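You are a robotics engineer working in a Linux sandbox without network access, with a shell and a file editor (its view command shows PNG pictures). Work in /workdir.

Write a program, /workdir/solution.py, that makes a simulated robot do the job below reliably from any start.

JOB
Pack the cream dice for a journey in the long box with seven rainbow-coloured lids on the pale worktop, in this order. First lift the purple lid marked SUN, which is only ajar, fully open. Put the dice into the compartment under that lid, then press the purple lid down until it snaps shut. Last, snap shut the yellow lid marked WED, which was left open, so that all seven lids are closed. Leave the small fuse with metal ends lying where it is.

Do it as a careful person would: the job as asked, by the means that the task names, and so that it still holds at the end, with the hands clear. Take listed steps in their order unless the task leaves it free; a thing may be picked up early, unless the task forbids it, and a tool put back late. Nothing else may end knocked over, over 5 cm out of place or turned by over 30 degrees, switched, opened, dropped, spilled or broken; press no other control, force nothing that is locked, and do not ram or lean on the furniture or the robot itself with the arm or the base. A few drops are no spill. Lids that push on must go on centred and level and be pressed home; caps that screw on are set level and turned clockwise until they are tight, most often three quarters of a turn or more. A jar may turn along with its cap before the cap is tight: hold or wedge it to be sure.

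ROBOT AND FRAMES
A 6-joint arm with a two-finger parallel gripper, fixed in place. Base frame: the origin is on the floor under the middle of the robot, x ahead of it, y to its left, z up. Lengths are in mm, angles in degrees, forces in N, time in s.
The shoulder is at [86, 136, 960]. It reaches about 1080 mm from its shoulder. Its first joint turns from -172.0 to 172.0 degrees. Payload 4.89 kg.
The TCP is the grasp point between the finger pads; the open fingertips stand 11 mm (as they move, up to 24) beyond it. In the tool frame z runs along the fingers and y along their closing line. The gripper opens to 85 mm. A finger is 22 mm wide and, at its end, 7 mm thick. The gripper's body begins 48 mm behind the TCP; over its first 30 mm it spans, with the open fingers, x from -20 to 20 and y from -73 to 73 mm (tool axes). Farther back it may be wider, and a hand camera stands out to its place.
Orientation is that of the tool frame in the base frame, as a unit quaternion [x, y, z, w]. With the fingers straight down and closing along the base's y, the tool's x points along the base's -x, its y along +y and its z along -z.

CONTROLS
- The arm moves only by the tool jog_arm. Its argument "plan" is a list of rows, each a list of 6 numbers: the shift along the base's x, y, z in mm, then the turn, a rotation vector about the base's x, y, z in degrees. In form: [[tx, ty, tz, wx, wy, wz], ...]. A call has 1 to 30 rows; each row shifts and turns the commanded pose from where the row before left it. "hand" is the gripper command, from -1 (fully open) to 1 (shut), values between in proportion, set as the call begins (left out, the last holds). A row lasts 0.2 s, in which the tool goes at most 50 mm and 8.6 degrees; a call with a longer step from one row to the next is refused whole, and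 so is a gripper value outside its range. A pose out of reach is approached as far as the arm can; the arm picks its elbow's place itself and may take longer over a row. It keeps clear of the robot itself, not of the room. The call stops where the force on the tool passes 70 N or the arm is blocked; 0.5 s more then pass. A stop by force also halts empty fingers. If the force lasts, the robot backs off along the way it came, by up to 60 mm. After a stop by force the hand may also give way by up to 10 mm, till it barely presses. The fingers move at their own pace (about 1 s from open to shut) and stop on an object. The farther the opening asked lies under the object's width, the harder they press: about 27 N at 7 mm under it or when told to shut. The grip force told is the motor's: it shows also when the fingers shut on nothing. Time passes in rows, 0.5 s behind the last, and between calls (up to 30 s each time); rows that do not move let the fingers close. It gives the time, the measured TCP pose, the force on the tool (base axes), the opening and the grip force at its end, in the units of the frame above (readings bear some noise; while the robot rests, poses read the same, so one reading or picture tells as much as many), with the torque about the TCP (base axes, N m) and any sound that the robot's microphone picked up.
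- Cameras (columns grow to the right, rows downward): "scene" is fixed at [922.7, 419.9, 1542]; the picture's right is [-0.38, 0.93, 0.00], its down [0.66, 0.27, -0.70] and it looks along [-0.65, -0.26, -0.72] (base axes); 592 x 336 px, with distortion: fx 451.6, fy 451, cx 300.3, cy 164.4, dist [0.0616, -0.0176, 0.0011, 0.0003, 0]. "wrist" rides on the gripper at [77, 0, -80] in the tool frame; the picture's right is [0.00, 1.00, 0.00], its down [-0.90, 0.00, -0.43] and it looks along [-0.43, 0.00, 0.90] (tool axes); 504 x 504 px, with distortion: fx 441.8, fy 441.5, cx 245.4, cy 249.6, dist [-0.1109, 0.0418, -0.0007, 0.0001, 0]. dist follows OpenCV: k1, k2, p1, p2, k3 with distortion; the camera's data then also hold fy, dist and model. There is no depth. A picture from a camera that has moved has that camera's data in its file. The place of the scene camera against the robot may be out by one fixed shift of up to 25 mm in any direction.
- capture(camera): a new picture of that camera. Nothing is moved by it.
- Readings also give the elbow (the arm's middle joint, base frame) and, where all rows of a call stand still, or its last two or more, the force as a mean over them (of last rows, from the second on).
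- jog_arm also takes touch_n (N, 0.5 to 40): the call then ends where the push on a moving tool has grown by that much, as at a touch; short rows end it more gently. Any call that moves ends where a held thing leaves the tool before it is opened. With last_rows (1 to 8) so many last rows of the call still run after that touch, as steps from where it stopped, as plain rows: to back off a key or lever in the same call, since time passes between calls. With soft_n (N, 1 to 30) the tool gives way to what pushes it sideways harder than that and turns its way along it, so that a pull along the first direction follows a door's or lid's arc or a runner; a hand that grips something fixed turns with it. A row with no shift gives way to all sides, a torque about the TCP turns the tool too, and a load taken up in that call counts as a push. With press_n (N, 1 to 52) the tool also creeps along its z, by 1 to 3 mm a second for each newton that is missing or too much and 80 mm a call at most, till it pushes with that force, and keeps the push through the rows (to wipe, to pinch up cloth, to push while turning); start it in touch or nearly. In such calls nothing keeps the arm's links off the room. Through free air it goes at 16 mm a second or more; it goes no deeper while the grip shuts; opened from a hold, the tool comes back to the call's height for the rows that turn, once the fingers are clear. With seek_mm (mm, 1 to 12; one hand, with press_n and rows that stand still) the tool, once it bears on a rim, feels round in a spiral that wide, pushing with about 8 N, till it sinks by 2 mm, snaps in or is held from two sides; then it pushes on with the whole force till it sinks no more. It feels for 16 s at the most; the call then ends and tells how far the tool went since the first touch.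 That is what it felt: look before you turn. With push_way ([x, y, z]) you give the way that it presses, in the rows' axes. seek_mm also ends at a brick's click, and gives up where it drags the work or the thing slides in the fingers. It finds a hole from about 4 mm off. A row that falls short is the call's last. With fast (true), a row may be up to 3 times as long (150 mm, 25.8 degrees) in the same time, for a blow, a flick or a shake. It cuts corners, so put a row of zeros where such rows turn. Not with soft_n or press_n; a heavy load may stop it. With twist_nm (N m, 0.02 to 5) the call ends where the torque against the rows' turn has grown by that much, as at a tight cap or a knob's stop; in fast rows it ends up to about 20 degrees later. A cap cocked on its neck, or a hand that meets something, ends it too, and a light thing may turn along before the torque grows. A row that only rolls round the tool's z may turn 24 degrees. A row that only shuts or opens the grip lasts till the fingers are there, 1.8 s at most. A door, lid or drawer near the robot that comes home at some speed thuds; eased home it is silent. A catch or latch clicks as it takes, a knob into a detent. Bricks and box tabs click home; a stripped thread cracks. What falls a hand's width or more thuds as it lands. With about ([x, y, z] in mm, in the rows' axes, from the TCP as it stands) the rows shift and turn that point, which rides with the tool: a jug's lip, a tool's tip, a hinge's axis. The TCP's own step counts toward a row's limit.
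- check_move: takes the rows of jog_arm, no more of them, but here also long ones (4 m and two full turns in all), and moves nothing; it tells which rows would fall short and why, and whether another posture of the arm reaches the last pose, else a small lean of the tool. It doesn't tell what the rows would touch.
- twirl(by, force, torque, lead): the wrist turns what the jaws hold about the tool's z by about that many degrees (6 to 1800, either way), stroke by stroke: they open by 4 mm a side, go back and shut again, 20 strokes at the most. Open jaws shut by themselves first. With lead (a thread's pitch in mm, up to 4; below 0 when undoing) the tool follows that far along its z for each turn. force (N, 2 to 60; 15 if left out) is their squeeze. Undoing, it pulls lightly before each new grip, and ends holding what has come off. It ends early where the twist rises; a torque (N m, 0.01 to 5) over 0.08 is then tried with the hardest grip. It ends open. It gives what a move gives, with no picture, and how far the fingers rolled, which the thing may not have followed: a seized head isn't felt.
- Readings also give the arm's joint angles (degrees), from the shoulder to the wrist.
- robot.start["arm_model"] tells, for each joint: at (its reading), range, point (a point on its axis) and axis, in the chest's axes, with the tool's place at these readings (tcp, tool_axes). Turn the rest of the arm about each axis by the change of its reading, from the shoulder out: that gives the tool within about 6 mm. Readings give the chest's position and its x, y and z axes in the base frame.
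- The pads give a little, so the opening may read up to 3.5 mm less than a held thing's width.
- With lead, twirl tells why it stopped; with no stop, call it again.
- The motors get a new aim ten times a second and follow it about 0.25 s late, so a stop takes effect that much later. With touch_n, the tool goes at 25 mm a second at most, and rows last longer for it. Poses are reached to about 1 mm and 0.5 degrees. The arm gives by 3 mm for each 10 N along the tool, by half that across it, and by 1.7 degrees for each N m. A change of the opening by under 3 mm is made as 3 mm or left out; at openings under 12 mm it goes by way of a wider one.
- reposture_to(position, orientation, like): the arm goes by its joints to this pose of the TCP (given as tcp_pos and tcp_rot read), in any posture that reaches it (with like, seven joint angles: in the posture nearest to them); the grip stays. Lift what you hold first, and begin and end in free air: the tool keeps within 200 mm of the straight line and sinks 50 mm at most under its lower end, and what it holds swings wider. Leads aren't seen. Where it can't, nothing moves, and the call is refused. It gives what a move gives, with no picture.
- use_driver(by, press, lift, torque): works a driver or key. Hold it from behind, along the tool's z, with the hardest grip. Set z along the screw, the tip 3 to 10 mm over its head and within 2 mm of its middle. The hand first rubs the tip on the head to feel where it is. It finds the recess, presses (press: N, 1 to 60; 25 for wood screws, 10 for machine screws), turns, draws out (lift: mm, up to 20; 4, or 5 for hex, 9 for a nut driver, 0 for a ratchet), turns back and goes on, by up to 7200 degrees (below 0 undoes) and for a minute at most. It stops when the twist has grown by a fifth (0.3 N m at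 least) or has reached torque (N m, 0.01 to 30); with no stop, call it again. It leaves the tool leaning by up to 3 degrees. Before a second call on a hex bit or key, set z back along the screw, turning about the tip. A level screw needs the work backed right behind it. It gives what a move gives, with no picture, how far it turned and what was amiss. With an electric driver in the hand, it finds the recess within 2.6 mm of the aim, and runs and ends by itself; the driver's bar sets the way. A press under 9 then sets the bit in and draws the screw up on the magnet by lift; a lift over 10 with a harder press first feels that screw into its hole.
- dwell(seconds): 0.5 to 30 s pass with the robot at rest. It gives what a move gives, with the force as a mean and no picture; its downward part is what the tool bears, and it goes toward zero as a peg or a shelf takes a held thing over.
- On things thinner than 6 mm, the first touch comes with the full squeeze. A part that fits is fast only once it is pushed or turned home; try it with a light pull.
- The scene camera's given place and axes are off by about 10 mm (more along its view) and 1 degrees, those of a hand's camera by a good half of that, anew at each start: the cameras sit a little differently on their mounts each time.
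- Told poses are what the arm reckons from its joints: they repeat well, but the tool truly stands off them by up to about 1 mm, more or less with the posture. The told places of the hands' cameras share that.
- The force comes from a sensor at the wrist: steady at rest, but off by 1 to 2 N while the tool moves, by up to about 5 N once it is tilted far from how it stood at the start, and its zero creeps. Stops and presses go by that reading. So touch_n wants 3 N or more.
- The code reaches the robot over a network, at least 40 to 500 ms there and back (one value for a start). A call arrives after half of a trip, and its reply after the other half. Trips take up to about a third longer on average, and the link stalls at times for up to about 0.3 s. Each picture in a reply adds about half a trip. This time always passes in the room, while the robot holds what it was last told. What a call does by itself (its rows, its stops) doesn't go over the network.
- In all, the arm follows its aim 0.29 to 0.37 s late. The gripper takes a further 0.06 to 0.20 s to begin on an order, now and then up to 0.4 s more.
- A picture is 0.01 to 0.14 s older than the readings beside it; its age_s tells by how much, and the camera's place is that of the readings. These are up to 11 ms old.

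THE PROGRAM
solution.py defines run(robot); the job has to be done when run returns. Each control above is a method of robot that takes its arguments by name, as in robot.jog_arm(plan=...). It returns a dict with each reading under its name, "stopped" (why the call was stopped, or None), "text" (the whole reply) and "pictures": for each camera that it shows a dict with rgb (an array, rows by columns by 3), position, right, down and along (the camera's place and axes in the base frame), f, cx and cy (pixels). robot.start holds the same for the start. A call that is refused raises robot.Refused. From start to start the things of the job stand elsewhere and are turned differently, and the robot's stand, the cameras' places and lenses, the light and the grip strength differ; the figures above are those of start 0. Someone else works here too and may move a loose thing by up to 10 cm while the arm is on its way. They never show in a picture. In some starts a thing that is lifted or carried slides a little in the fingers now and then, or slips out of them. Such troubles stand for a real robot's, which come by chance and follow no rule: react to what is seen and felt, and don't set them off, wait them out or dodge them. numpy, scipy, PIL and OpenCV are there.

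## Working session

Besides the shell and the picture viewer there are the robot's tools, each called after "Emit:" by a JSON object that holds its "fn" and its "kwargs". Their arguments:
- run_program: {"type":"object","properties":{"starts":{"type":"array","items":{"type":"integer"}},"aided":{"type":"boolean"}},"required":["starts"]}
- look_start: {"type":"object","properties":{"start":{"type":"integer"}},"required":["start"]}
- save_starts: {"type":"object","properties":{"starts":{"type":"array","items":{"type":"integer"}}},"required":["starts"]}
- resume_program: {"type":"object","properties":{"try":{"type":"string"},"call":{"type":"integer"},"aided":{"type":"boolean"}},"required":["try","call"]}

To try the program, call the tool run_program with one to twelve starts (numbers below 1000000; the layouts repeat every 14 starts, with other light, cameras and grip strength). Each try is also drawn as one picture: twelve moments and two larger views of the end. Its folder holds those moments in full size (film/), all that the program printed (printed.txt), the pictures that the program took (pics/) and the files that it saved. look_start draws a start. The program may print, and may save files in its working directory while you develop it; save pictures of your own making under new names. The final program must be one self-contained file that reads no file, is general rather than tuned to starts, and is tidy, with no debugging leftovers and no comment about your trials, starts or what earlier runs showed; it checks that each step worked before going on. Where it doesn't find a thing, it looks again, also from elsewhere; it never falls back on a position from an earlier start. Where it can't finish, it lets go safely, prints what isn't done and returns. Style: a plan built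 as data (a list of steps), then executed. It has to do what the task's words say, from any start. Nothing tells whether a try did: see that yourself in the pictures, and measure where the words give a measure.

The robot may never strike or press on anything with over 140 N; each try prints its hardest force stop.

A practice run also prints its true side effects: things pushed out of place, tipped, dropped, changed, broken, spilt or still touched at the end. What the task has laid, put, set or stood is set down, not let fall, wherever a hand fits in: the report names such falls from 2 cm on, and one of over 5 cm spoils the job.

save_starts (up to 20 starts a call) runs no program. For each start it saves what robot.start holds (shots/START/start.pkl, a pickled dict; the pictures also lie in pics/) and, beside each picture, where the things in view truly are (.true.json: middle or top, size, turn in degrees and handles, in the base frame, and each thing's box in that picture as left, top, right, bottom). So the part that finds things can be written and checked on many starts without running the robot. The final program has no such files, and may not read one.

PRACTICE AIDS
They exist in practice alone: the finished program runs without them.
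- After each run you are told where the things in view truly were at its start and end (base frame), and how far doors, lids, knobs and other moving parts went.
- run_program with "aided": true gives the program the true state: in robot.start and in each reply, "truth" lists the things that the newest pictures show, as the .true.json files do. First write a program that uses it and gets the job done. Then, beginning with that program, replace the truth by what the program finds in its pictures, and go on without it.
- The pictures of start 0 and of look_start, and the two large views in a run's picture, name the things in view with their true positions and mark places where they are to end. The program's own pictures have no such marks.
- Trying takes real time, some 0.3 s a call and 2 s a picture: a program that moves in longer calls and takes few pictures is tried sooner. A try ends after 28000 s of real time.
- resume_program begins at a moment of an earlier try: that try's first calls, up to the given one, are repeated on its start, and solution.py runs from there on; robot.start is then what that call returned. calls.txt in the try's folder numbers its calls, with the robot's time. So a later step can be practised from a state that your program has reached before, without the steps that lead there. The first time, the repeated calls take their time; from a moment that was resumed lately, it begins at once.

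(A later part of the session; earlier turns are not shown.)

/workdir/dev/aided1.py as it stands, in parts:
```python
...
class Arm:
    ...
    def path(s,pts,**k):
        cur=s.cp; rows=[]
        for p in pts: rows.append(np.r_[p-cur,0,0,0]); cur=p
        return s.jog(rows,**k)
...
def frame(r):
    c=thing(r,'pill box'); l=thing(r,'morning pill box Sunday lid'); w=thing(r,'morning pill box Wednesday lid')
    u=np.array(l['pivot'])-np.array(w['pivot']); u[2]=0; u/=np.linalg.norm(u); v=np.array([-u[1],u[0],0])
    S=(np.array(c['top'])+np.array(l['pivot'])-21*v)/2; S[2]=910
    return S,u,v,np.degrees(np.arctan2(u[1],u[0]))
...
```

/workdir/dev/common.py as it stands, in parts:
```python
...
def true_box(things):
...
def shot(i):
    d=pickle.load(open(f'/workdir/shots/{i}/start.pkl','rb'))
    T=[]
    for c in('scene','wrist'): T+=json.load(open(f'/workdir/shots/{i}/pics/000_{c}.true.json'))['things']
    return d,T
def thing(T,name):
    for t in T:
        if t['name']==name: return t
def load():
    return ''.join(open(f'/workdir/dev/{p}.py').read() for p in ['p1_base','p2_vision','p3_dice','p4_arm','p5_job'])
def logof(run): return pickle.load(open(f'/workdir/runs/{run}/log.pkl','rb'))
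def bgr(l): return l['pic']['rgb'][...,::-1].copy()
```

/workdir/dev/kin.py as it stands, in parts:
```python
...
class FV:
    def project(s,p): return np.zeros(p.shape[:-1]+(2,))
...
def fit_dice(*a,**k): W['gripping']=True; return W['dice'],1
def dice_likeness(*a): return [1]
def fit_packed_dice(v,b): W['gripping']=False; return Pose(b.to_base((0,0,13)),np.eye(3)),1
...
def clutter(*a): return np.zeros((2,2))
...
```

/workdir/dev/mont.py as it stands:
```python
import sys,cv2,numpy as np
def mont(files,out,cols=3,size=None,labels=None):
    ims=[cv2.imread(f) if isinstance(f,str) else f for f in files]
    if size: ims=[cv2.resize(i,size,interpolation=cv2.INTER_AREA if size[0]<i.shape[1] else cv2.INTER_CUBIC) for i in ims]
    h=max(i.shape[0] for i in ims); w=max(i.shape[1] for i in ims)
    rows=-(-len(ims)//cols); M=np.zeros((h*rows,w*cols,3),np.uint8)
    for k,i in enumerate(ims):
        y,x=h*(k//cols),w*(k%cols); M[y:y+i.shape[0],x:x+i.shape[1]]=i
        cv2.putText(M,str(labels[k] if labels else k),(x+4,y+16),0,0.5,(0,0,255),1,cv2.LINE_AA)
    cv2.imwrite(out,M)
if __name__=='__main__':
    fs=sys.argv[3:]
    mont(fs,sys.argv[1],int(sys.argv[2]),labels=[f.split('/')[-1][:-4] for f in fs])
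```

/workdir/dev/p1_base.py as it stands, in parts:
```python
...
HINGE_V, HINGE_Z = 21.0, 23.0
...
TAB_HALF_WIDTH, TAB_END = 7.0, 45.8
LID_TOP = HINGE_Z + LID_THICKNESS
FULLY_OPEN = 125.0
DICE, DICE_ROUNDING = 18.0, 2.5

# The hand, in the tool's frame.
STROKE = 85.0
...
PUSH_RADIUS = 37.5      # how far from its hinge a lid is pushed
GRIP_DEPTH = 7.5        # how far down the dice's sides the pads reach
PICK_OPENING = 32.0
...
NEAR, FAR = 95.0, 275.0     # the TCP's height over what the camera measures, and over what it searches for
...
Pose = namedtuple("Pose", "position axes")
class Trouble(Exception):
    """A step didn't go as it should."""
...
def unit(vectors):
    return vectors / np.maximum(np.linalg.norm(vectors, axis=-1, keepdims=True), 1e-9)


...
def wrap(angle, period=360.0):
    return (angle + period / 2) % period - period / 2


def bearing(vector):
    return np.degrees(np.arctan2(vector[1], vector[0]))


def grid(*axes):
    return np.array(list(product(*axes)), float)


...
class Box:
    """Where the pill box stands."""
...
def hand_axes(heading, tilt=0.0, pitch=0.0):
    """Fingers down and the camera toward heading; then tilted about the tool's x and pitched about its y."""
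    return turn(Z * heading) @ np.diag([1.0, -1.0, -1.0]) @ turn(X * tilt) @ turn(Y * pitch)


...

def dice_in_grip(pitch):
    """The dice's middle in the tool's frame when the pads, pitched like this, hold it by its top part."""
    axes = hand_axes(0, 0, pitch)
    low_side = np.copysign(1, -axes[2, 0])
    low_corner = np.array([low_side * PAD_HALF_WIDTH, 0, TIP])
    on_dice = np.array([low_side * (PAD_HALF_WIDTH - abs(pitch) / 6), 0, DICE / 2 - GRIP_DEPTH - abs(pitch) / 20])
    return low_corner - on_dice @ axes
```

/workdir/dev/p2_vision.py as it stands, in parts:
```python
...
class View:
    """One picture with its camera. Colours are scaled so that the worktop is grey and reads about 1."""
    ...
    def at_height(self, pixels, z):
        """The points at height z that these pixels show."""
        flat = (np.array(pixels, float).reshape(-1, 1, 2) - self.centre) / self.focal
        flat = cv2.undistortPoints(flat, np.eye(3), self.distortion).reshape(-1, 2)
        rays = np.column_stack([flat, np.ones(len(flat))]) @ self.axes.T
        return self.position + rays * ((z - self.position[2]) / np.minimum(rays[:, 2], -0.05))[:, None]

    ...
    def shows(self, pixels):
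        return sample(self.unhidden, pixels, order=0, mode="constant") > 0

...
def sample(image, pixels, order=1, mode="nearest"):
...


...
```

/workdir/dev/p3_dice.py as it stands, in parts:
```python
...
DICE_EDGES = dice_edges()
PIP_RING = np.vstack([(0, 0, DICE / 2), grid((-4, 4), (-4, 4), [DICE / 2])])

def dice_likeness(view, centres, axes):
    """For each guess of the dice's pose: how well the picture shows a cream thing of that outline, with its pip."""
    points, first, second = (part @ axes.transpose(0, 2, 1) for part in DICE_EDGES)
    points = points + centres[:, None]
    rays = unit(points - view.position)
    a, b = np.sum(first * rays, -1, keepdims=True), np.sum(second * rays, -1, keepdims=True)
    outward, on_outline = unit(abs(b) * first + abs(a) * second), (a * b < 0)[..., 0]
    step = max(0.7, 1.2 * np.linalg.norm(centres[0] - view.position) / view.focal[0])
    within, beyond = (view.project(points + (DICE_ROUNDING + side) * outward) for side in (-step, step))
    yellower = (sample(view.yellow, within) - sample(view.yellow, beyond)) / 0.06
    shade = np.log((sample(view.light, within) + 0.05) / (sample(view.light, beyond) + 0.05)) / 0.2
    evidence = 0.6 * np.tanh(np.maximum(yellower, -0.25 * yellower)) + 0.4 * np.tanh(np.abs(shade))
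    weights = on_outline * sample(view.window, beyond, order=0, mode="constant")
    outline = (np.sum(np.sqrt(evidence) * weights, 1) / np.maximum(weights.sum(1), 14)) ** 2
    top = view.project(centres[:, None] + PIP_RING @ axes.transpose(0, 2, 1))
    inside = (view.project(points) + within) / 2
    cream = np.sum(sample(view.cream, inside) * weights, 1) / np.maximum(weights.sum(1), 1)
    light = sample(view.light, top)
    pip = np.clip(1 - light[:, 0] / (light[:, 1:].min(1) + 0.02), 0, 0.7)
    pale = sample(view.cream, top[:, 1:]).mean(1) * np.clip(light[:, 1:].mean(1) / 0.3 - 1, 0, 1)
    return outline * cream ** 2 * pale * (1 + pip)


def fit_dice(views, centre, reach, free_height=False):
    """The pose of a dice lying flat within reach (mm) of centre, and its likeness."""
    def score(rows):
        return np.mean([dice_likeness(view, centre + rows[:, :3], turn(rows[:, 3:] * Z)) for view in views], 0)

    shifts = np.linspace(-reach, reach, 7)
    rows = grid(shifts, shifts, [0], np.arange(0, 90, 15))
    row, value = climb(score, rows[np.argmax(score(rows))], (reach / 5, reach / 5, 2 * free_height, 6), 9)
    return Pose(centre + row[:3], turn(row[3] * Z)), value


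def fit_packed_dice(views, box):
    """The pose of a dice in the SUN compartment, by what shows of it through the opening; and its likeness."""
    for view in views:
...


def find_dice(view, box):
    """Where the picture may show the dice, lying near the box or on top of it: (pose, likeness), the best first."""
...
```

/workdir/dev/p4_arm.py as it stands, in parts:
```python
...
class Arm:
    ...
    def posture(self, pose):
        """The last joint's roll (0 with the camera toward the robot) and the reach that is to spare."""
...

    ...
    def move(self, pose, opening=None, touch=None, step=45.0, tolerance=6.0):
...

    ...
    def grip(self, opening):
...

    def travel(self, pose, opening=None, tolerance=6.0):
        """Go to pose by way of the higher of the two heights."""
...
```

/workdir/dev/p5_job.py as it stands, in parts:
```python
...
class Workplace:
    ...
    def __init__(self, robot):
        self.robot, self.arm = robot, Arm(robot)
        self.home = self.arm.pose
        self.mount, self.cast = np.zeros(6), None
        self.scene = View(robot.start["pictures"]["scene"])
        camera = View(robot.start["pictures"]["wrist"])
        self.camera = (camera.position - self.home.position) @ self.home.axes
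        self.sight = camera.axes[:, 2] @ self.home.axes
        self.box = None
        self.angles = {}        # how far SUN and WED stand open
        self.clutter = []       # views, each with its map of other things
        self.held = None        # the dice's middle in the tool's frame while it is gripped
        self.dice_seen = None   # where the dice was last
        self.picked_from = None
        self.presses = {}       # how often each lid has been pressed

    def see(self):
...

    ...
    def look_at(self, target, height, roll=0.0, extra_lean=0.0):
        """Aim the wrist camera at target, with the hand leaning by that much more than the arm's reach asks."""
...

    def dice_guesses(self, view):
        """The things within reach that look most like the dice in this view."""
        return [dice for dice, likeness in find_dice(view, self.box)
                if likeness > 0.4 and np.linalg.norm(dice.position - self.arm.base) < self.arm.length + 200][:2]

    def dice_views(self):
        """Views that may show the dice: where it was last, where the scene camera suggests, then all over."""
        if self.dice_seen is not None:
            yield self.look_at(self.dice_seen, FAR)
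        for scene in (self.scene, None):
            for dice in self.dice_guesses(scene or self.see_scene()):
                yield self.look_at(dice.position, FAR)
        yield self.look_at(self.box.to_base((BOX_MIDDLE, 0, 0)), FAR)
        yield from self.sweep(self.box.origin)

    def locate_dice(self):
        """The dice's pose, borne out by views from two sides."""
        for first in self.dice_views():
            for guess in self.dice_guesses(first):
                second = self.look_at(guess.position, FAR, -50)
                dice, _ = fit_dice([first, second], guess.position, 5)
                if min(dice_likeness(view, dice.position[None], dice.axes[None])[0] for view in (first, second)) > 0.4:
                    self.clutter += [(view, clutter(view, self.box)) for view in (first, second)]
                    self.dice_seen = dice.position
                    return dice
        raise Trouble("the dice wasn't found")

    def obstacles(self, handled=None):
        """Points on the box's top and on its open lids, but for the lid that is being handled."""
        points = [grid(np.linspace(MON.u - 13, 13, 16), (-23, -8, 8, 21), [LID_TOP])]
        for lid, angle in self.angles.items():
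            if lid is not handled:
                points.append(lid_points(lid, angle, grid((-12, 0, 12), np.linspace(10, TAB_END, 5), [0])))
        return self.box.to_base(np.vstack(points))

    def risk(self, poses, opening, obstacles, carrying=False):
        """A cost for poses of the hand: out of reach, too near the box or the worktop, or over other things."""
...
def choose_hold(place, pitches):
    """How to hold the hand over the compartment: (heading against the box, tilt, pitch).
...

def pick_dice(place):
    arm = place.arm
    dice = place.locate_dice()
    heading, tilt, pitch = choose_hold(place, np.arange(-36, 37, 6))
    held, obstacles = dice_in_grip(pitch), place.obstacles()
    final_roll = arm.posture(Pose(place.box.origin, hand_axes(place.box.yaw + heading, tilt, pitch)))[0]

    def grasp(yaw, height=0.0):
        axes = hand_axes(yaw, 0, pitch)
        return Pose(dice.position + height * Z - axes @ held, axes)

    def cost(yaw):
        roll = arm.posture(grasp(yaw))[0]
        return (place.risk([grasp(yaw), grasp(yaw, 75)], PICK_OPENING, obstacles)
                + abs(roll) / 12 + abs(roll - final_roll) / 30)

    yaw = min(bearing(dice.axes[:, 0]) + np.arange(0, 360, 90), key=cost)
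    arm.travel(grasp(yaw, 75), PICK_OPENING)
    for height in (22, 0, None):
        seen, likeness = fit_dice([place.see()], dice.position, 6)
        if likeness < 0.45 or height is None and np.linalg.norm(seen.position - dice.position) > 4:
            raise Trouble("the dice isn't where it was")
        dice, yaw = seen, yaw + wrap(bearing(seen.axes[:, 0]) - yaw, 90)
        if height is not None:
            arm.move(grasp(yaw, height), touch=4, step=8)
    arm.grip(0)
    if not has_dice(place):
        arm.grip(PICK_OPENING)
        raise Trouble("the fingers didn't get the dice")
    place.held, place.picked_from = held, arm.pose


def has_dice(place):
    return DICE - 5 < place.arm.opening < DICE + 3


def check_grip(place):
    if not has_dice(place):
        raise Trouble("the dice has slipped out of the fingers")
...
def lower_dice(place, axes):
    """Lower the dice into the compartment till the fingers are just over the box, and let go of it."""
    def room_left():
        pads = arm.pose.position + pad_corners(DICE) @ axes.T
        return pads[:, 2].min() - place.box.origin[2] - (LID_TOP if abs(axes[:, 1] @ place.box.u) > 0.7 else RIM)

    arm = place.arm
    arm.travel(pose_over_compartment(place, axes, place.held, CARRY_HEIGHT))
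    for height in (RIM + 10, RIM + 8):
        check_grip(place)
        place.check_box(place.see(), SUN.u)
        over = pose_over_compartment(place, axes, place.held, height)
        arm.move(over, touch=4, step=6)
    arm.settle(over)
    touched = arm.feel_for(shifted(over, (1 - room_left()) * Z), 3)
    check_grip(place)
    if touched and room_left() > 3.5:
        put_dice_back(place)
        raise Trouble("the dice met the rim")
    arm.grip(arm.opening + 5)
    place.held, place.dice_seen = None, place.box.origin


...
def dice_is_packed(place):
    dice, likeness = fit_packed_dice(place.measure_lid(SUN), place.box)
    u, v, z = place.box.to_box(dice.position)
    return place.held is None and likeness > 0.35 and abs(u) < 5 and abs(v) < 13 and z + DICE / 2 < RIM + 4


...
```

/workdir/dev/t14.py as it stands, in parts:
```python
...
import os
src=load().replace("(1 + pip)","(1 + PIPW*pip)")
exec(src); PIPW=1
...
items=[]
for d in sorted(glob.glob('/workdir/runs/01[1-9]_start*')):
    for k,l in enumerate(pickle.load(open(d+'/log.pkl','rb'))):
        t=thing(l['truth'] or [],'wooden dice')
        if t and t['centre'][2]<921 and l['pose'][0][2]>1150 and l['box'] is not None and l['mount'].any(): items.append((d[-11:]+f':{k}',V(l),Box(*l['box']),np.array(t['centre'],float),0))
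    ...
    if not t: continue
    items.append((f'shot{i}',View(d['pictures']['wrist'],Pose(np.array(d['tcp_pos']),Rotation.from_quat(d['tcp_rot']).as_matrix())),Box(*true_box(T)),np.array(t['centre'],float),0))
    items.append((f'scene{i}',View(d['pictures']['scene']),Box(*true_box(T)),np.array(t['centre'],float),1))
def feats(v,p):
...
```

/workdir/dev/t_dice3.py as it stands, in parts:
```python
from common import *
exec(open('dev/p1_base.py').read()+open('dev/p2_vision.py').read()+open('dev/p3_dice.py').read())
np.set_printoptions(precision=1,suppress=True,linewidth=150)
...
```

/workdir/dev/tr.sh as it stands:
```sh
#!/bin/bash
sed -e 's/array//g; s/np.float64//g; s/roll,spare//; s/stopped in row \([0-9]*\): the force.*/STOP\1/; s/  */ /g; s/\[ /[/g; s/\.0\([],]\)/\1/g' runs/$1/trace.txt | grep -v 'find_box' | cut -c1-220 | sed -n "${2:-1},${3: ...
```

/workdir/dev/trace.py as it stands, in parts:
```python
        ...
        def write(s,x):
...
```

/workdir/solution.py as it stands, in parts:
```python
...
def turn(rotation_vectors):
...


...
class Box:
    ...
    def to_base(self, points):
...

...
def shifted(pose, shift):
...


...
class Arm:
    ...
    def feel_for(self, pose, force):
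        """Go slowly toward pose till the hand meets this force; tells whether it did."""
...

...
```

```bash
cd /workdir && python3 - <<'E'
p='dev/p3_dice.py'; s=open(p).read()
a=s.index('def dice_likeness'); b=s.index('def fit_dice')
s=s[:a]+'''def dice_likeness(view, centres, axes):
    """For each guess of the dice's pose: how well the picture shows a cream cube there, the more so with its pip."""
    points, first, second = (part @ axes.transpose(0, 2, 1) for part in DICE_EDGES)
    points = points + centres[:, None]
    rays = unit(points - view.position)
    a, b = np.sum(first * rays, -1, keepdims=True), np.sum(second * rays, -1, keepdims=True)
    outward, on_outline = unit(abs(b) * first + abs(a) * second), (a * b < 0)[..., 0]
    step = max(0.7, 1.2 * np.linalg.norm(centres[0] - view.position) / view.focal[0])
    inside, within, beyond, around = (view.project(points + (DICE_ROUNDING + offset) * outward)
                                      for offset in (-step - 1.2, -step, step, step + 5))
    weights = on_outline * sample(view.window, beyond, order=0, mode="constant")

    def mean(values, fewest=1):
        return np.sum(values * weights, 1) / np.maximum(weights.sum(1), fewest)

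    yellower = (sample(view.yellow, within) - sample(view.yellow, beyond)) / 0.06
    shade = np.log((sample(view.light, within) + 0.05) / (sample(view.light, beyond) + 0.05)) / 0.2
    evidence = 0.6 * np.tanh(np.maximum(yellower, -0.25 * yellower)) + 0.4 * np.tanh(np.abs(shade))
    outline = mean(np.sqrt(evidence), fewest=14) ** 2
    stands_out = mean(np.clip((mean(sample(view.yellow, inside))[:, None] - sample(view.yellow, around)) / 0.03, 0, 1))
    top = view.project(centres[:, None] + PIP_RING @ axes.transpose(0, 2, 1))
    light = sample(view.light, top)
    pale = sample(view.cream, top[:, 1:]).mean(1) * np.clip(light[:, 1:].mean(1) / 0.3 - 1, 0, 1)
    pip = np.clip(1 - light[:, 0] / (light[:, 1:].min(1) + 0.02), 0, 0.7)
    return outline * stands_out ** SOP * mean(sample(view.cream, inside)) ** 2 * pale * (1 + pip)


'''+s[b:]
open(p,'w').write(s)
E
cat > dev/t15.py <<'E'
from common import *
src=load().replace("(1 + pip)","(1 + PIPW*pip)")
exec(src); PIPW=1; SOP=float(sys.argv[1])
np.set_printoptions(precision=2, suppress=True, linewidth=170)
def V(l): return View(l['pic'],Pose(*l['pose']),l['w'],l['mount'],l['cast'])
items=[];close=[];seat=[]
for d in sorted(glob.glob('/workdir/runs/01[1-9]_start*')):
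    L=pickle.load(open(d+'/log.pkl','rb'))
    for k,l in enumerate(L):
        t=thing(l['truth'] or [],'wooden dice')
        if not t or l['box'] is None or not l['mount'].any(): continue
        c=np.array(t['centre'],float)
        if c[2]<921 and l['pose'][0][2]>1150: items.append((d[-11:]+f':{k}',V(l),Box(*l['box']),c,0))
        elif c[2]<921 and np.linalg.norm(l['pose'][0][:2]-c[:2])<25: close.append((V(l),c))
        elif 921<c[2]<925 and l['pose'][0][2]>1020 and thing(l['truth'],'morning pill box Sunday lid')['now']>100 and np.linalg.norm(l['pose'][0][:2]-c[:2])<70: seat.append((V(l),Box(*l['box'])))
for i in range(54):
    d,T=shot(i); t=thing(T,'wooden dice')
    if not t: continue
    items.append((f'shot{i}',View(d['pictures']['wrist'],Pose(np.array(d['tcp_pos']),Rotation.from_quat(d['tcp_rot']).as_matrix())),Box(*true_box(T)),np.array(t['centre'],float),0))
    items.append((f'scene{i}',View(d['pictures']['scene']),Box(*true_box(T)),np.array(t['centre'],float),1))
R={0:[],1:[]}
for name,v,b,c,sc in items:
    PIPW=1; f=[x for x in find_dice(v,b) if np.linalg.norm(x[0].position-(60,0,960))<1017]
    lim=45 if sc else 22
    tr=[x for x in f if np.linalg.norm(x[0].position-c)<lim]; fa=[x for x in f if np.linalg.norm(x[0].position-c)>=lim+20]
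    px=v.project(c); vis=v.shows(px[None]+np.array([[-14,-14],[14,14],[14,-14],[-14,14]])).all()
    PIPW=0; R[sc].append((tr[0][1] if tr and vis else np.nan if not vis else 0,dice_likeness(v,tr[0][0].position[None],tr[0][0].axes[None])[0] if tr and vis else np.nan,fa[0][1] if fa else 0))
for sc in R: print('scene' if sc else 'wrist',len(R[sc]),'true, nopip, false'); print(np.nanpercentile(R[sc],[0,5,25,50,90,100],axis=0).T)
PIPW=0
print('close nopip',np.percentile([fit_dice([v],c,4)[1] for v,c in close],[0,10,50,100]),len(close))
print('seat nopip',np.percentile([fit_packed_dice([v],b)[1] for v,b in seat],[0,10,50,100]),len(seat))
E
python3 dev/t15.py 1 > /tmp/a.txt & python3 dev/t15.py 2; wait; cat /tmp/a.txt
```

```text
wrist 76 true, nopip, false
[[0.17 0.53 0.83 0.95 1.08 1.12]
 [0.1  0.31 0.52 0.59 0.65 0.7 ]
 [0.07 0.08 0.15 0.18 0.29 0.44]]
scene 54 true, nopip, false
[[0.   0.1  0.57 0.69 0.95 1.17]
 [0.16 0.19 0.4  0.51 0.68 0.74]
 [0.16 0.17 0.2  0.27 0.41 0.86]]
close nopip [0.29 0.32 0.67 0.84] 31
seat nopip [0.   0.32 0.84 0.92] 25
wrist 76 true, nopip, false
[[0.34 0.59 0.83 0.95 1.08 1.12]
 [0.2  0.38 0.52 0.59 0.65 0.7 ]
 [0.1  0.13 0.17 0.21 0.31 0.46]]
scene 54 true, nopip, false
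[[0.   0.13 0.59 0.73 0.95 1.17]
 [0.19 0.29 0.4  0.54 0.68 0.74]
 [0.19 0.21 0.25 0.33 0.43 0.86]]
close nopip [0.4  0.45 0.67 0.84] 31
seat nopip [0.   0.32 0.84 0.92] 25
```

```bash
cd /workdir && python3 - <<'E'
p='dev/p3_dice.py'; s=open(p).read()
s=s.replace("stands_out ** SOP","stands_out")
open(p,'w').write(s)

p='dev/p1_base.py'; s=open(p).read()
s=s.replace("GRIP_DEPTH = 7.5        #","GRIP_DEPTH = 10.0       #")
s=s.replace('''def dice_in_grip(pitch):
    """The dice's middle in the tool's frame when the pads, pitched like this, hold it by its top part."""''','''def dice_in_grip(pitch, offset=0.0):
    """The dice's middle in the tool's frame when the pads, pitched and off centre like this, hold its top part."""''')
s=s.replace("    return low_corner - on_dice @ axes\n","    return low_corner - (on_dice + offset * X) @ axes\n")
s=s.replace("DICE, DICE_ROUNDING = 18.0, 2.5\n","DICE, DICE_ROUNDING = 18.0, 2.5\nLIKE_DICE = 0.3          # the least likeness (see dice_likeness) at which a thing may be the dice\n")
open(p,'w').write(s)

p='dev/p2_vision.py'; s=open(p).read()
s=s.replace("""        flat = cv2.undistortPoints(flat, np.eye(3), self.distortion).reshape(-1, 2)
        rays = np.column_stack([flat, np.ones(len(flat))]) @ self.axes.T
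""","""        flat = cv2.undistortPoints(flat, np.eye(3), self.distortion) if len(flat) else flat
        rays = np.column_stack([flat[:, 0], np.ones(len(flat))]) @ self.axes.T
""")
open(p,'w').write(s)

p='dev/p5_job.py'; s=open(p).read()
s=s.replace("""        self.picked_from = None
""","""        self.no_dice_at = []    # places where a close look didn't show it
        self.picked_from = None
""")
a=s.index("    def dice_guesses("); b=s.index("    def dice_views(")
s=s[:a]+'''    def dice_guesses(self, view):
        """The two things within reach that look most like the dice in this view."""
        guesses = []
        for dice, likeness in find_dice(view, self.box):
            passed = [guess.position for guess in guesses] + (self.no_dice_at if likeness < 2 * LIKE_DICE else [])
            if (likeness > LIKE_DICE and np.linalg.norm(dice.position - self.arm.base) < self.arm.length + 200
                    and all(np.linalg.norm(dice.position - other) > DICE for other in passed)):
                guesses.append(dice)
        return guesses[:2]

'''+s[b:]
a=s.index("                second = self.look_at(guess.position, FAR, -50)"); b=s.index('        raise Trouble("the dice wasn\'t found")')
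s=s[:a]+'''                views = first, self.look_at(guess.position, FAR, -50)
                on_box = guess.position[2] > self.box.origin[2] + DICE
                dice, likeness = fit_dice(views, guess.position, 5, free_height=on_box)
                if likeness > LIKE_DICE:
                    self.clutter += [(view, clutter(view, self.box)) for view in views]
                    self.dice_seen = dice.position
                    return dice
'''+s[b:]
s=s.replace("grid(np.linspace(MON.u - 13, 13, 16), (-23, -8, 8, 21), [LID_TOP])","grid(np.linspace(MON.u - 14, 14, 24), np.linspace(HINGE_V - TAB_END, HINGE_V + 1, 5), [LID_TOP])")
a=s.index("def pick_dice("); b=s.index("def has_dice(")
s=s[:a]+'''def pick_dice(place):
    """Grip the dice squarely; askew or off centre only where the box leaves no room for that."""
    arm = place.arm
    dice = place.locate_dice()
    heading, tilt, pitch = choose_hold(place, np.arange(-36, 37, 6))
    final_roll = arm.posture(Pose(place.box.origin, hand_axes(place.box.yaw + heading, tilt, pitch)))[0]
    obstacles = place.obstacles()

    def grasp(yaw, offset, height):
        axes = hand_axes(yaw, 0, pitch)
        return Pose(dice.position + height * Z - axes @ dice_in_grip(pitch, offset), axes)

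    def cost(option):
        face, skew, offset = option
        poses = [grasp(face + skew, offset, height) for height in (0, 25, 50, 75)]
        roll = arm.posture(poses[0])[0]
        return (place.risk(poses, PICK_OPENING, obstacles) + abs(skew) + 4 * abs(offset)
                + abs(roll) / 12 + abs(roll - final_roll) / 30)

    faces = bearing(dice.axes[:, 0]) + np.arange(0, 360, 90)
    face, skew, offset = min(grid(faces, np.arange(-36, 37, 12), (-7, -3.5, 0, 3.5, 7)), key=cost)
    arm.travel(grasp(face + skew, offset, 75), PICK_OPENING)
    for height in (22, 0, None):
        seen, likeness = fit_dice([place.see()], dice.position, 6)
        if likeness < LIKE_DICE or height is None and np.linalg.norm(seen.position - dice.position) > 4:
            place.no_dice_at.append(dice.position)
            raise Trouble("the dice isn't where it was")
        dice, face = seen, face + wrap(bearing(seen.axes[:, 0]) - face, 90)
        if height is not None:
            arm.move(grasp(face + skew, offset, height), touch=4, step=8)
    arm.grip(0)
    if not has_dice(place):
        arm.grip(PICK_OPENING)
        raise Trouble("the fingers didn't get the dice")
    place.held, place.picked_from = dice_in_grip(pitch, offset), arm.pose


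'''+s[b:]
s=s.replace("if touched and room_left() > 3.5:","if touched and room_left() > 3:")
s=s.replace("likeness > 0.35 and abs(u) < 5","likeness > LIKE_DICE and abs(u) < 5")
open(p,'w').write(s)
E
sed -i 's/^def dice_likeness(\*a): return \[1\]$//' dev/kin.py; (python3 dev/kin.py lay | sed "s/'lid@look': [34],* *//" > /tmp/a.txt &) ; python3 dev/kin.py rand 1 | sed "s/'lid@look': [34],* *//" | grep -v "{} " ; sleep 5; grep -v "{} " /tmp/a.txt; wc -l /tmp/a.txt
```

```text
3 True 53 hold [ 90.   0. -18.] {'ground': 7}  (array([690., 644., 910.,  73.]), array([-97., 192.]))
5 True 53 hold [ 90.  -4. -24.] {'ground': 7}  (array([743., 607., 910.,  58.]), array([ -82., -154.]))
11 True 53 hold [270.   0. -12.] {'ground': 8}  (array([774., 555., 910., 308.]), array([ 91., -11.]))
11 True 54 hold [270.   0. -30.] {'ground': 7}  
12 True 54 hold [ 90.   0. -12.] {'ground': 8}  
14 /tmp/a.txt
```

```bash
cd /workdir && cat > dev/scen.py <<'E'

# ==== development scenarios (not part of the final program): the dice is let go at awkward places once
_LAY=[(565,404),(780,315),(610,349),(663,491),(690,421),(743,475),(720,365),(672,350),(629,531),(614,578),(739,511),(803,607),(746,551),(797,381)]
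_SC=SCENARIOS
_carry=carry_dice; _once=[]
def carry_dice(place,axes):
    _carry(place,axes)
    i=int(np.argmin(np.linalg.norm(np.array(_LAY)-place.box.origin[:2],axis=1)))
    if i in _SC and not _once:
        _once.append(1); u,v,h,yaw=_SC[i]; arm=place.arm
        ax=turn(Z*yaw)@axes
        P=lambda h:Pose(place.box.to_base((u,v,h+9))-ax@place.held,ax)
        arm.move(shifted(arm.pose,35*Z)); arm.move(P(77)); arm.feel_for(P(h),3); arm.grip(28); arm.move(P(77))
        print('SCENARIO',_SC[i]); arm.grip(0); raise Trouble('scenario')
E
cat > dev/build.py <<'E'
import sys
parts=['p1_base','p2_vision','p3_dice','p4_arm','p5_job']+(['trace'] if 'trace' in sys.argv else [])+(['scen'] if 'scen' in sys.argv else [])
s=''
for p in parts:
    s=(s.rstrip('\n')+'\n\n\n' if s else '')+open(f'/workdir/dev/{p}.py').read().lstrip('\n')
if 'scen' in sys.argv: s=s.replace('SCENARIOS',sys.argv[-1])
open('/workdir/solution.py','w').write(s); print(len(s.split('\n')),'lines')
E
python3 dev/build.py trace scen "{1:(-40,-3,42,0),2:(-30,-40,8,30),4:(9,-3,42,0),6:(-52,38,8,0),7:(0,-19,42,10)}"
```

```text
1222 lines
```

Emit:
{"fn": "run_program", "kwargs": {"starts": [1,2,4,6,7], "aided": true}}

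```text
start 1: the program ran to its end; ended at 222 s after 130 calls; force stops 0; side effects: none; picture: runs/013_start1/film.png
truly, at the start (base frame, mm): morning pill box Sunday lid middle [783.0, 316.0, 947.0], turned to 35.0 degrees (shut 0.0, open 125.0); wooden dice middle [535.0, 452.0, 919.0], turned -161.0 degrees; pill box top [780.0, 315.0, 912.0], turned -68.0 degrees; morning pill box Wednesday lid middle [767.0, 422.0, 954.0], turned to 110.0 degrees (shut 0.0, open 125.0); washing-up sponge middle [320.0, 570.0, 926.0]; thirteen amp fuse middle [470.0, 480.0, 913.0], turned -90.0 degrees; washing-up liquid middle [295.0, 680.0, 1022.0], turned -90.0 degrees; filter jug funnel middle [470.0, 700.0, 1065.0], turned -90.0 degrees
truly, at the end (base frame, mm): morning pill box Sunday lid middle [781.0, 315.0, 934.0], turned to -0.0 degrees (shut 0.0, open 125.0); pill box top [781.0, 315.0, 912.0], turned -67.0 degrees; morning pill box Wednesday lid middle [740.0, 411.0, 934.0], turned to -0.0 degrees (shut 0.0, open 125.0); morning pill box Thursday lid middle [750.0, 387.0, 934.0], turned to -0.0 degrees (shut 0.0, open 125.0); morning pill box Friday lid middle [760.0, 363.0, 934.0], turned to -0.0 degrees (shut 0.0, open 125.0); morning pill box Tuesday lid middle [730.0, 435.0, 934.0], turned to -0.0 degrees (shut 0.0, open 125.0); morning pill box Saturday lid middle [770.0, 339.0, 934.0], turned to -0.0 degrees (shut 0.0, open 125.0); morning pill box Monday lid middle [720.0, 458.0, 934.0], turned to -0.0 degrees (shut 0.0, open 125.0); morning pill box middle [751.0, 387.0, 921.0], turned -67.0 degrees; filter jug funnel middle [470.0, 700.0, 1065.0], turned -90.0 degrees
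truly, parts that move: morning pill box Sunday lid turns from 0 (shut) to 125 (open) degrees: 35 at the start, -0 to 125 on the way, -0 at the end; morning pill box Wednesday lid turns from 0 (shut) to 125 (open) degrees: 110 at the start, -0 to 110.1 on the way, -0 at the end; morning pill box Thursday lid turns from 0 (shut) to 125 (open) degrees: -0 at the start, -0 to -0 on the way, -0 at the end; morning pill box Friday lid turns from 0 (shut) to 125 (open) degrees: -0 at the start, -0 to -0 on the way, -0 at the end; morning pill box Saturday lid turns from 0 (shut) to 125 (open) degrees: -0 at the start, -0 to -0 on the way, -0 at the end; morning pill box Tuesday lid turns from 0 (shut) to 125 (open) degrees: -0 at the start, -0 to -0 on the way, -0 at the end; morning pill box Monday lid turns from 0 (shut) to 125 (open) degrees: -0 at the start, -0 to -0 on the way, -0 at the end; kitchen drawer unit top drawer slides from 0 (shut) to 500 (open) mm: 0 at the start, 0 to 0 on the way, 0 at the end
Trouble: the dice isn't where it was.
Trouble: scenario.

start 2: the program ran to its end; ended at 201 s after 121 calls; force stops 0; side effects: none; picture: runs/013_start2/film.png
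truly, at the start (base frame, mm): morning pill box Sunday lid middle [613.0, 351.0, 947.0], turned to 35.0 degrees (shut 0.0, open 125.0); wooden dice middle [329.0, 460.0, 919.0], turned -58.0 degrees; pill box top [610.0, 349.0, 912.0], turned -53.0 degrees; morning pill box Wednesday lid middle [571.0, 449.0, 954.0], turned to 110.0 degrees (shut 0.0, open 125.0); washing-up sponge middle [320.0, 620.0, 926.0]; washing-up liquid middle [295.0, 730.0, 1022.0], turned -90.0 degrees; morning pill box Monday lid middle [515.0, 473.0, 934.0], turned to -0.0 degrees (shut 0.0, open 125.0); thirteen amp fuse middle [470.0, 530.0, 913.0], turned -90.0 degrees; morning pill box Tuesday lid middle [531.0, 452.0, 934.0], turned to -0.0 degrees (shut 0.0, open 125.0); morning pill box Thursday lid middle [562.0, 410.0, 934.0], turned to -0.0 degrees (shut 0.0, open 125.0); filter jug funnel middle [470.0, 750.0, 1065.0], turned -90.0 degrees
truly, at the end (base frame, mm): morning pill box Sunday lid middle [615.0, 352.0, 934.0], turned to -0.0 degrees (shut 0.0, open 125.0); pill box top [616.0, 353.0, 912.0], turned -51.0 degrees; morning pill box Wednesday lid middle [549.0, 432.0, 934.0], turned to -0.0 degrees (shut 0.0, open 125.0); morning pill box Thursday lid middle [566.0, 412.0, 934.0], turned to -0.0 degrees (shut 0.0, open 125.0); morning pill box Friday lid middle [582.0, 392.0, 934.0], turned to -0.0 degrees (shut 0.0, open 125.0); morning pill box Tuesday lid middle [533.0, 453.0, 934.0], turned to -0.0 degrees (shut 0.0, open 125.0); morning pill box Saturday lid middle [599.0, 372.0, 934.0], turned to -0.0 degrees (shut 0.0, open 125.0); morning pill box Monday lid middle [516.0, 473.0, 934.0], turned to -0.0 degrees (shut 0.0, open 125.0); morning pill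 box middle [566.0, 413.0, 921.0], turned -51.0 degrees; thirteen amp fuse middle [470.0, 530.0, 913.0], turned -90.0 degrees; filter jug funnel middle [470.0, 750.0, 1065.0], turned -90.0 degrees; filter jug middle [470.0, 722.0, 985.0], turned -90.0 degrees; washing-up sponge middle [320.0, 620.0, 926.0]
truly, parts that move: morning pill box Sunday lid turns from 0 (shut) to 125 (open) degrees: 35 at the start, -0 to 125 on the way, -0 at the end; morning pill box Wednesday lid turns from 0 (shut) to 125 (open) degrees: 110 at the start, -0 to 110.1 on the way, -0 at the end; morning pill box Monday lid turns from 0 (shut) to 125 (open) degrees: -0 at the start, -0 to -0 on the way, -0 at the end; morning pill box Tuesday lid turns from 0 (shut) to 125 (open) degrees: -0 at the start, -0 to -0 on the way, -0 at the end; morning pill box Thursday lid turns from 0 (shut) to 125 (open) degrees: -0 at the start, -0 to -0 on the way, -0 at the end; morning pill box Friday lid turns from 0 (shut) to 125 (open) degrees: -0 at the start, -0 to -0 on the way, -0 at the end; morning pill box Saturday lid turns from 0 (shut) to 125 (open) degrees: -0 at the start, -0 to -0 on the way, -0 at the end; kitchen drawer unit top drawer slides from 0 (shut) to 500 (open) mm: 0 at the start, 0 to 0 on the way, 0 at the end
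Trouble: scenario.

start 4: the program ran to its end; ended at 105 s after 56 calls; force stops 0; side effects: none; picture: runs/013_start4/film.png
truly, at the start (base frame, mm): morning pill box Sunday lid middle [689.0, 424.0, 947.0], turned to 35.0 degrees (shut 0.0, open 125.0); wooden dice middle [404.0, 558.0, 919.0], turned 137.0 degrees; pill box top [690.0, 421.0, 912.0], turned 22.0 degrees; morning pill box Wednesday lid middle [583.0, 409.0, 954.0], turned to 110.0 degrees (shut 0.0, open 125.0); morning pill box Monday lid middle [546.0, 362.0, 934.0], turned to -0.0 degrees (shut 0.0, open 125.0); washing-up sponge middle [370.0, 620.0, 926.0]; morning pill box Tuesday lid middle [570.0, 372.0, 934.0], turned to -0.0 degrees (shut 0.0, open 125.0); thirteen amp fuse middle [520.0, 530.0, 913.0], turned -90.0 degrees; washing-up liquid middle [345.0, 730.0, 1022.0], turned -90.0 degrees; morning pill box Thursday lid middle [618.0, 391.0, 934.0], turned to -0.0 degrees (shut 0.0, open 125.0); morning pill box middle [618.0, 392.0, 921.0], turned 22.0 degrees; morning pill box Friday lid middle [643.0, 401.0, 934.0], turned to -0.0 degrees (shut 0.0, open 125.0)
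truly, at the end (base frame, mm): morning pill box Sunday lid middle [689.0, 424.0, 947.0], turned to 35.0 degrees (shut 0.0, open 125.0); wooden dice middle [404.0, 558.0, 919.0], turned 137.0 degrees; pill box top [690.0, 421.0, 912.0], turned 22.0 degrees; morning pill box Wednesday lid middle [583.0, 409.0, 954.0], turned to 110.0 degrees (shut 0.0, open 125.0); morning pill box Thursday lid middle [618.0, 391.0, 934.0], turned to -0.0 degrees (shut 0.0, open 125.0); morning pill box Tuesday lid middle [570.0, 372.0, 934.0], turned to -0.0 degrees (shut 0.0, open 125.0); morning pill box Friday lid middle [643.0, 401.0, 934.0], turned to -0.0 degrees (shut 0.0, open 125.0); morning pill box Monday lid middle [546.0, 362.0, 934.0], turned to -0.0 degrees (shut 0.0, open 125.0); morning pill box Saturday lid middle [667.0, 410.0, 934.0], turned to -0.0 degrees (shut 0.0, open 125.0); morning pill box middle [618.0, 392.0, 921.0], turned 22.0 degrees; thirteen amp fuse middle [520.0, 530.0, 913.0], turned -90.0 degrees; filter jug funnel middle [520.0, 750.0, 1065.0], turned -90.0 degrees; filter jug middle [520.0, 722.0, 985.0], turned -90.0 degrees; washing-up sponge middle [370.0, 620.0, 926.0]
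truly, parts that move: morning pill box Sunday lid turns from 0 (shut) to 125 (open) degrees: 35 at the start, 35 to 35 on the way, 35 at the end; morning pill box Wednesday lid turns from 0 (shut) to 125 (open) degrees: 110 at the start, 110 to 110 on the way, 110 at the end; morning pill box Monday lid turns from 0 (shut) to 125 (open) degrees: -0 at the start, -0 to -0 on the way, -0 at the end; morning pill box Tuesday lid turns from 0 (shut) to 125 (open) degrees: -0 at the start, -0 to -0 on the way, -0 at the end; morning pill box Thursday lid turns from 0 (shut) to 125 (open) degrees: -0 at the start, -0 to -0 on the way, -0 at the end; morning pill box Friday lid turns from 0 (shut) to 125 (open) degrees: -0 at the start, -0 to -0 on the way, -0 at the end; morning pill box Saturday lid turns from 0 (shut) to 125 (open) degrees: -0 at the start, -0 to -0 on the way, -0 at the end; kitchen drawer unit top drawer slides from 0 (shut) to 500 (open) mm: 0 at the start, 0 to 0 on the way, 0 at the end
Not done: find the box and its lids; lift the SUN lid fully open; put the dice into the SUN compartment; snap the SUN lid shut; snap the WED lid shut; have all seven lids shut.

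start 6: the program ran to its end; ended at 300 s after 157 calls; force stops 0; side effects: none; picture: runs/013_start6/film.png
truly, at the start (base frame, mm): morning pill box Sunday lid middle [720.0, 368.0, 947.0], turned to 35.0 degrees (shut 0.0, open 125.0); wooden dice middle [421.0, 393.0, 919.0], turned -84.0 degrees; pill box top [720.0, 365.0, 912.0], turned 8.0 degrees; morning pill box Wednesday lid middle [613.0, 379.0, 954.0], turned to 110.0 degrees (shut 0.0, open 125.0); washing-up sponge middle [370.0, 620.0, 926.0]; washing-up liquid middle [345.0, 730.0, 1022.0], turned -90.0 degrees; thirteen amp fuse middle [520.0, 530.0, 913.0], turned -90.0 degrees; morning pill box Monday lid middle [566.0, 342.0, 934.0], turned to -0.0 degrees (shut 0.0, open 125.0); morning pill box Tuesday lid middle [592.0, 346.0, 934.0], turned to -0.0 degrees (shut 0.0, open 125.0); filter jug funnel middle [520.0, 750.0, 1065.0], turned -90.0 degrees
truly, at the end (base frame, mm): morning pill box Sunday lid middle [718.0, 366.0, 934.0], turned to -0.0 degrees (shut 0.0, open 125.0); pill box top [718.0, 367.0, 912.0], turned 9.0 degrees; morning pill box Wednesday lid middle [616.0, 350.0, 934.0], turned to -0.0 degrees (shut 0.0, open 125.0); morning pill box Thursday lid middle [641.0, 354.0, 934.0], turned to -0.0 degrees (shut 0.0, open 125.0); morning pill box Friday lid middle [667.0, 358.0, 934.0], turned to -0.0 degrees (shut 0.0, open 125.0); morning pill box Tuesday lid middle [590.0, 345.0, 934.0], turned to -0.0 degrees (shut 0.0, open 125.0); morning pill box Saturday lid middle [693.0, 362.0, 934.0], turned to -0.0 degrees (shut 0.0, open 125.0); morning pill box Monday lid middle [564.0, 341.0, 934.0], turned to -0.0 degrees (shut 0.0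, open 125.0); morning pill box middle [641.0, 355.0, 921.0], turned 9.0 degrees; thirteen amp fuse middle [520.0, 530.0, 913.0], turned -90.0 degrees; filter jug funnel middle [520.0, 750.0, 1065.0], turned -90.0 degrees
truly, parts that move: morning pill box Sunday lid turns from 0 (shut) to 125 (open) degrees: 35 at the start, -0 to 125 on the way, -0 at the end; morning pill box Wednesday lid turns from 0 (shut) to 125 (open) degrees: 110 at the start, -0 to 112 on the way, -0 at the end; morning pill box Monday lid turns from 0 (shut) to 125 (open) degrees: -0 at the start, -0 to -0 on the way, -0 at the end; morning pill box Tuesday lid turns from 0 (shut) to 125 (open) degrees: -0 at the start, -0 to -0 on the way, -0 at the end; morning pill box Thursday lid turns from 0 (shut) to 125 (open) degrees: -0 at the start, -0 to -0 on the way, -0 at the end; morning pill box Friday lid turns from 0 (shut) to 125 (open) degrees: -0 at the start, -0 to -0 on the way, -0 at the end; morning pill box Saturday lid turns from 0 (shut) to 125 (open) degrees: -0 at the start, -0 to -0 on the way, -0 at the end; kitchen drawer unit top drawer slides from 0 (shut) to 500 (open) mm: 0 at the start, 0 to 0 on the way, 0 at the end
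Trouble: a move ended early (stopped in row 15: the held thing left the tool; the commanded pose is now the measured one).
Trouble: scenario.
Trouble: the dice isn't where it was.

start 7: the program ran to its end; ended at 185 s after 89 calls; force stops 0; side effects: none; picture: runs/013_start7/film.png
truly, at the start (base frame, mm): morning pill box Sunday lid middle [673.0, 353.0, 947.0], turned to 35.0 degrees (shut 0.0, open 125.0); wooden dice middle [525.0, 498.0, 919.0], turned -123.0 degrees; pill box top [672.0, 350.0, 912.0], turned -22.0 degrees; morning pill box Wednesday lid middle [587.0, 417.0, 954.0], turned to 110.0 degrees (shut 0.0, open 125.0); washing-up sponge middle [320.0, 620.0, 926.0]; washing-up liquid middle [295.0, 730.0, 1022.0], turned -90.0 degrees; thirteen amp fuse middle [470.0, 530.0, 913.0], turned -90.0 degrees; morning pill box Monday lid middle [528.0, 409.0, 934.0], turned to -0.0 degrees (shut 0.0, open 125.0); kitchen sink tap spout middle [6.0, 847.0, 1182.0], turned to 0.0 degrees (shut 0.0, open 60.0)
truly, at the end (base frame, mm): morning pill box Sunday lid middle [672.0, 350.0, 934.0], turned to -0.0 degrees (shut 0.0, open 125.0); pill box top [673.0, 351.0, 912.0], turned -22.0 degrees; morning pill box Wednesday lid middle [576.0, 389.0, 934.0], turned to -0.0 degrees (shut 0.0, open 125.0); morning pill box Thursday lid middle [600.0, 380.0, 934.0], turned to -0.0 degrees (shut 0.0, open 125.0); morning pill box Friday lid middle [624.0, 370.0, 934.0], turned to -0.0 degrees (shut 0.0, open 125.0); morning pill box Tuesday lid middle [552.0, 399.0, 934.0], turned to -0.0 degrees (shut 0.0, open 125.0); morning pill box Saturday lid middle [648.0, 360.0, 934.0], turned to -0.0 degrees (shut 0.0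, open 125.0); morning pill box Monday lid middle [528.0, 409.0, 934.0], turned to -0.0 degrees (shut 0.0, open 125.0); morning pill box middle [600.0, 380.0, 921.0], turned -22.0 degrees; thirteen amp fuse middle [470.0, 530.0, 913.0], turned -90.0 degrees; filter jug funnel middle [470.0, 750.0, 1065.0], turned -90.0 degrees; filter jug middle [470.0, 722.0, 985.0], turned -90.0 degrees
truly, parts that move: morning pill box Sunday lid turns from 0 (shut) to 125 (open) degrees: 35 at the start, -0 to 125 on the way, -0 at the end; morning pill box Wednesday lid turns from 0 (shut) to 125 (open) degrees: 110 at the start, -0 to 110.1 on the way, -0 at the end; morning pill box Monday lid turns from 0 (shut) to 125 (open) degrees: -0 at the start, -0 to -0 on the way, -0 at the end; kitchen sink tap spout turns from 0 (shut) to 60 (open) degrees: 0 at the start, 0 to 0 on the way, 0 at the end; morning pill box Tuesday lid turns from 0 (shut) to 125 (open) degrees: -0 at the start, -0 to -0 on the way, -0 at the end; morning pill box Thursday lid turns from 0 (shut) to 125 (open) degrees: -0 at the start, -0 to -0 on the way, -0 at the end; morning pill box Friday lid turns from 0 (shut) to 125 (open) degrees: -0 at the start, -0 to -0 on the way, -0 at the end; morning pill box Saturday lid turns from 0 (shut) to 125 (open) degrees: -0 at the start, -0 to -0 on the way, -0 at the end
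Trouble: scenario.
```

```bash
cd /workdir; python3 dev/sum.py 013 | cut -c1-420; dev/tr.sh 013_start4 1 12 | cut -c1-130; python3 - <<'E'
import sys; sys.path.insert(0,'/workdir/dev')
from common import *
L=logof('013_start4')
cv2.imwrite('/tmp/m.png',np.hstack([cv2.resize(bgr(L[k]),(330,330),interpolation=cv2.INTER_AREA) for k in(1,2,3,5)]))
E
```

```text
start1 42 pics 6 done; z 910.7 0.55 ang S35 W109 S123 S123 S123 S123 S2 W0 S2 W0 | gap (-0.13, 0.84) lk [0.88, 0.71, 0.01, 0.0, 0.8, 0.87, 1.03, 1.31, 0.0, 1.55, 1.65, 1.5, 1.26, 1.38] None 0 hold ['[270.    0.    5.7]'] boxerr [0.8 0.7 0.7] dice [ 0.1 -2.7 41. ] ["the dice isn't where it was.", 'scenario.'] presses 2 0 0
start2 36 pics 6 done; z 909.8 0.41 ang S35 W109 S124 S124 S124 S2 W0 S1 W0 | gap (-0.26, 1.1) lk [0.86, 0.9, 1.1, 1.18, 0.0, 0.94, 1.14, 1.28, 1.38, 0.84] None 1 hold ['[270.    0.   17.7]'] boxerr [-1.3  0.2 -0.2] dice [-1.2 -3.9 41. ] ['scenario.'] presses 2 0 0
start4 24 pics 0 done; z 910.3 0.58 ang SNone W109 SNone W110 SNone W110 SNone W110 | gap [] lk [] None 0 hold [] boxerr [-1.1  0.3  0.7] dice None ['find the box and its lids; lift the SUN lid f'] presses 0 0 0
start6 49 pics 6 done; z 909.4 0.4 ang S36 W109 S123 S123 S124 S123 S123 S2 W1 S2 W0 | gap (-0.02, 1.01) lk [0.8, 0.8, 1.04, 1.36, 0.0, 0.57, 0.55, 0.57, 0.76, 0.0, 0.62, 0.65, 0.13, 0.0, 0.59, 0.62, 0.66, 0.64, 0.81] None 1 hold ['[90.   0.  -6.3]'] boxerr [-0.4  0.3 -0.6] dice [-0.6 -2.3 40. ] ['a move ended early (stopped in row 15: the he', 'scenario.', "the dice isn't where it was."] presses 2 0 0
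start7 27 pics 6 done; z 909.3 0.4 ang S35 W109 S123 S123 S2 W1 S1 W0 | gap (-0.2, 1.3) lk [0.75, 0.91, 1.09, 1.23, 0.81] None 1 hold ['[270.    0.   11.9]'] boxerr [-0.2 -0.8 -0.7] dice None ['scenario.'] presses 2 0 0
 pic 0 t=2.7 [527.6 357. 1223.7] [0.3 123.6] lean 0 boxerr None dice ([404, 558, 919], ([-214.4, 234.1, 9. ]), None) [35, 110]
 pic 1 t=8.6 [626.7 396.3 1020.1] [-50.4 164.8] lean 0 boxerr [-4.3 5.6 -11.1 0.3] dice ([404, 558, 919], ([-214.4, 234.1, 9. ]), 
 pic 2 t=11.3 [593. 371.5 1019.6] [-71.1 301.1] lean 22 boxerr [-6.8 2.3 -10.4 0.3] dice ([404, 558, 919], ([-214.4, 234.1, 9. ]),
 pic 3 t=15.7 [602.5 384.6 1018.3] [-0.2 252.5] lean 14 boxerr [-2.6 0.1 -12. 0.1] dice ([404, 558, 919], ([-214.4, 234.1, 9. ]), 
 pic 4 t=19.2 [627.5 406.1 1019.6] [50.6 159.2] lean 0 boxerr [-0.1 5.7 -11.2 0.2] dice ([404, 558, 919], ([-214.4, 234.1, 9. ]), 
 pic 5 t=21.9 [591.7 395.7 1020.3] [70.9 289.4] lean 22 boxerr [1.8 5.1 -10.7 0.2] dice ([404, 558, 919], ([-214.4, 234.1, 9. ]), 
 calibrate (([-5.8, 5.5, -9.3, -0.3, 0. , -0.1]), ([689.3, 420.9, 910.7, 22.3]), (0.52))
 lid_angle ('SUN', None)
 lid_angle ('WED', 109.0)
 pic 6 t=29.3 [532.6 354.4 1211.3] [0.1 131.5] lean 0 boxerr [-1.1 0.3 0.7 0.4] dice ([404, 558, 919], ([-214.4, 234.1, 9. ]), Non
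 pic 7 t=35.1 [631.7 392.4 1031.7] [-50.4 156.6] lean 0 boxerr [-1.5 0.3 1. 0.4] dice ([404, 558, 919], ([-214.4, 234.1, 9. ]), No
 pic 8 t=38.0 [598.8 371.9 1031.4] [-70.9 292.3] lean 22 boxerr [-1.2 0.1 1. 0.5] dice ([404, 558, 919], ([-214.4, 234.1, 9. ]), N
```

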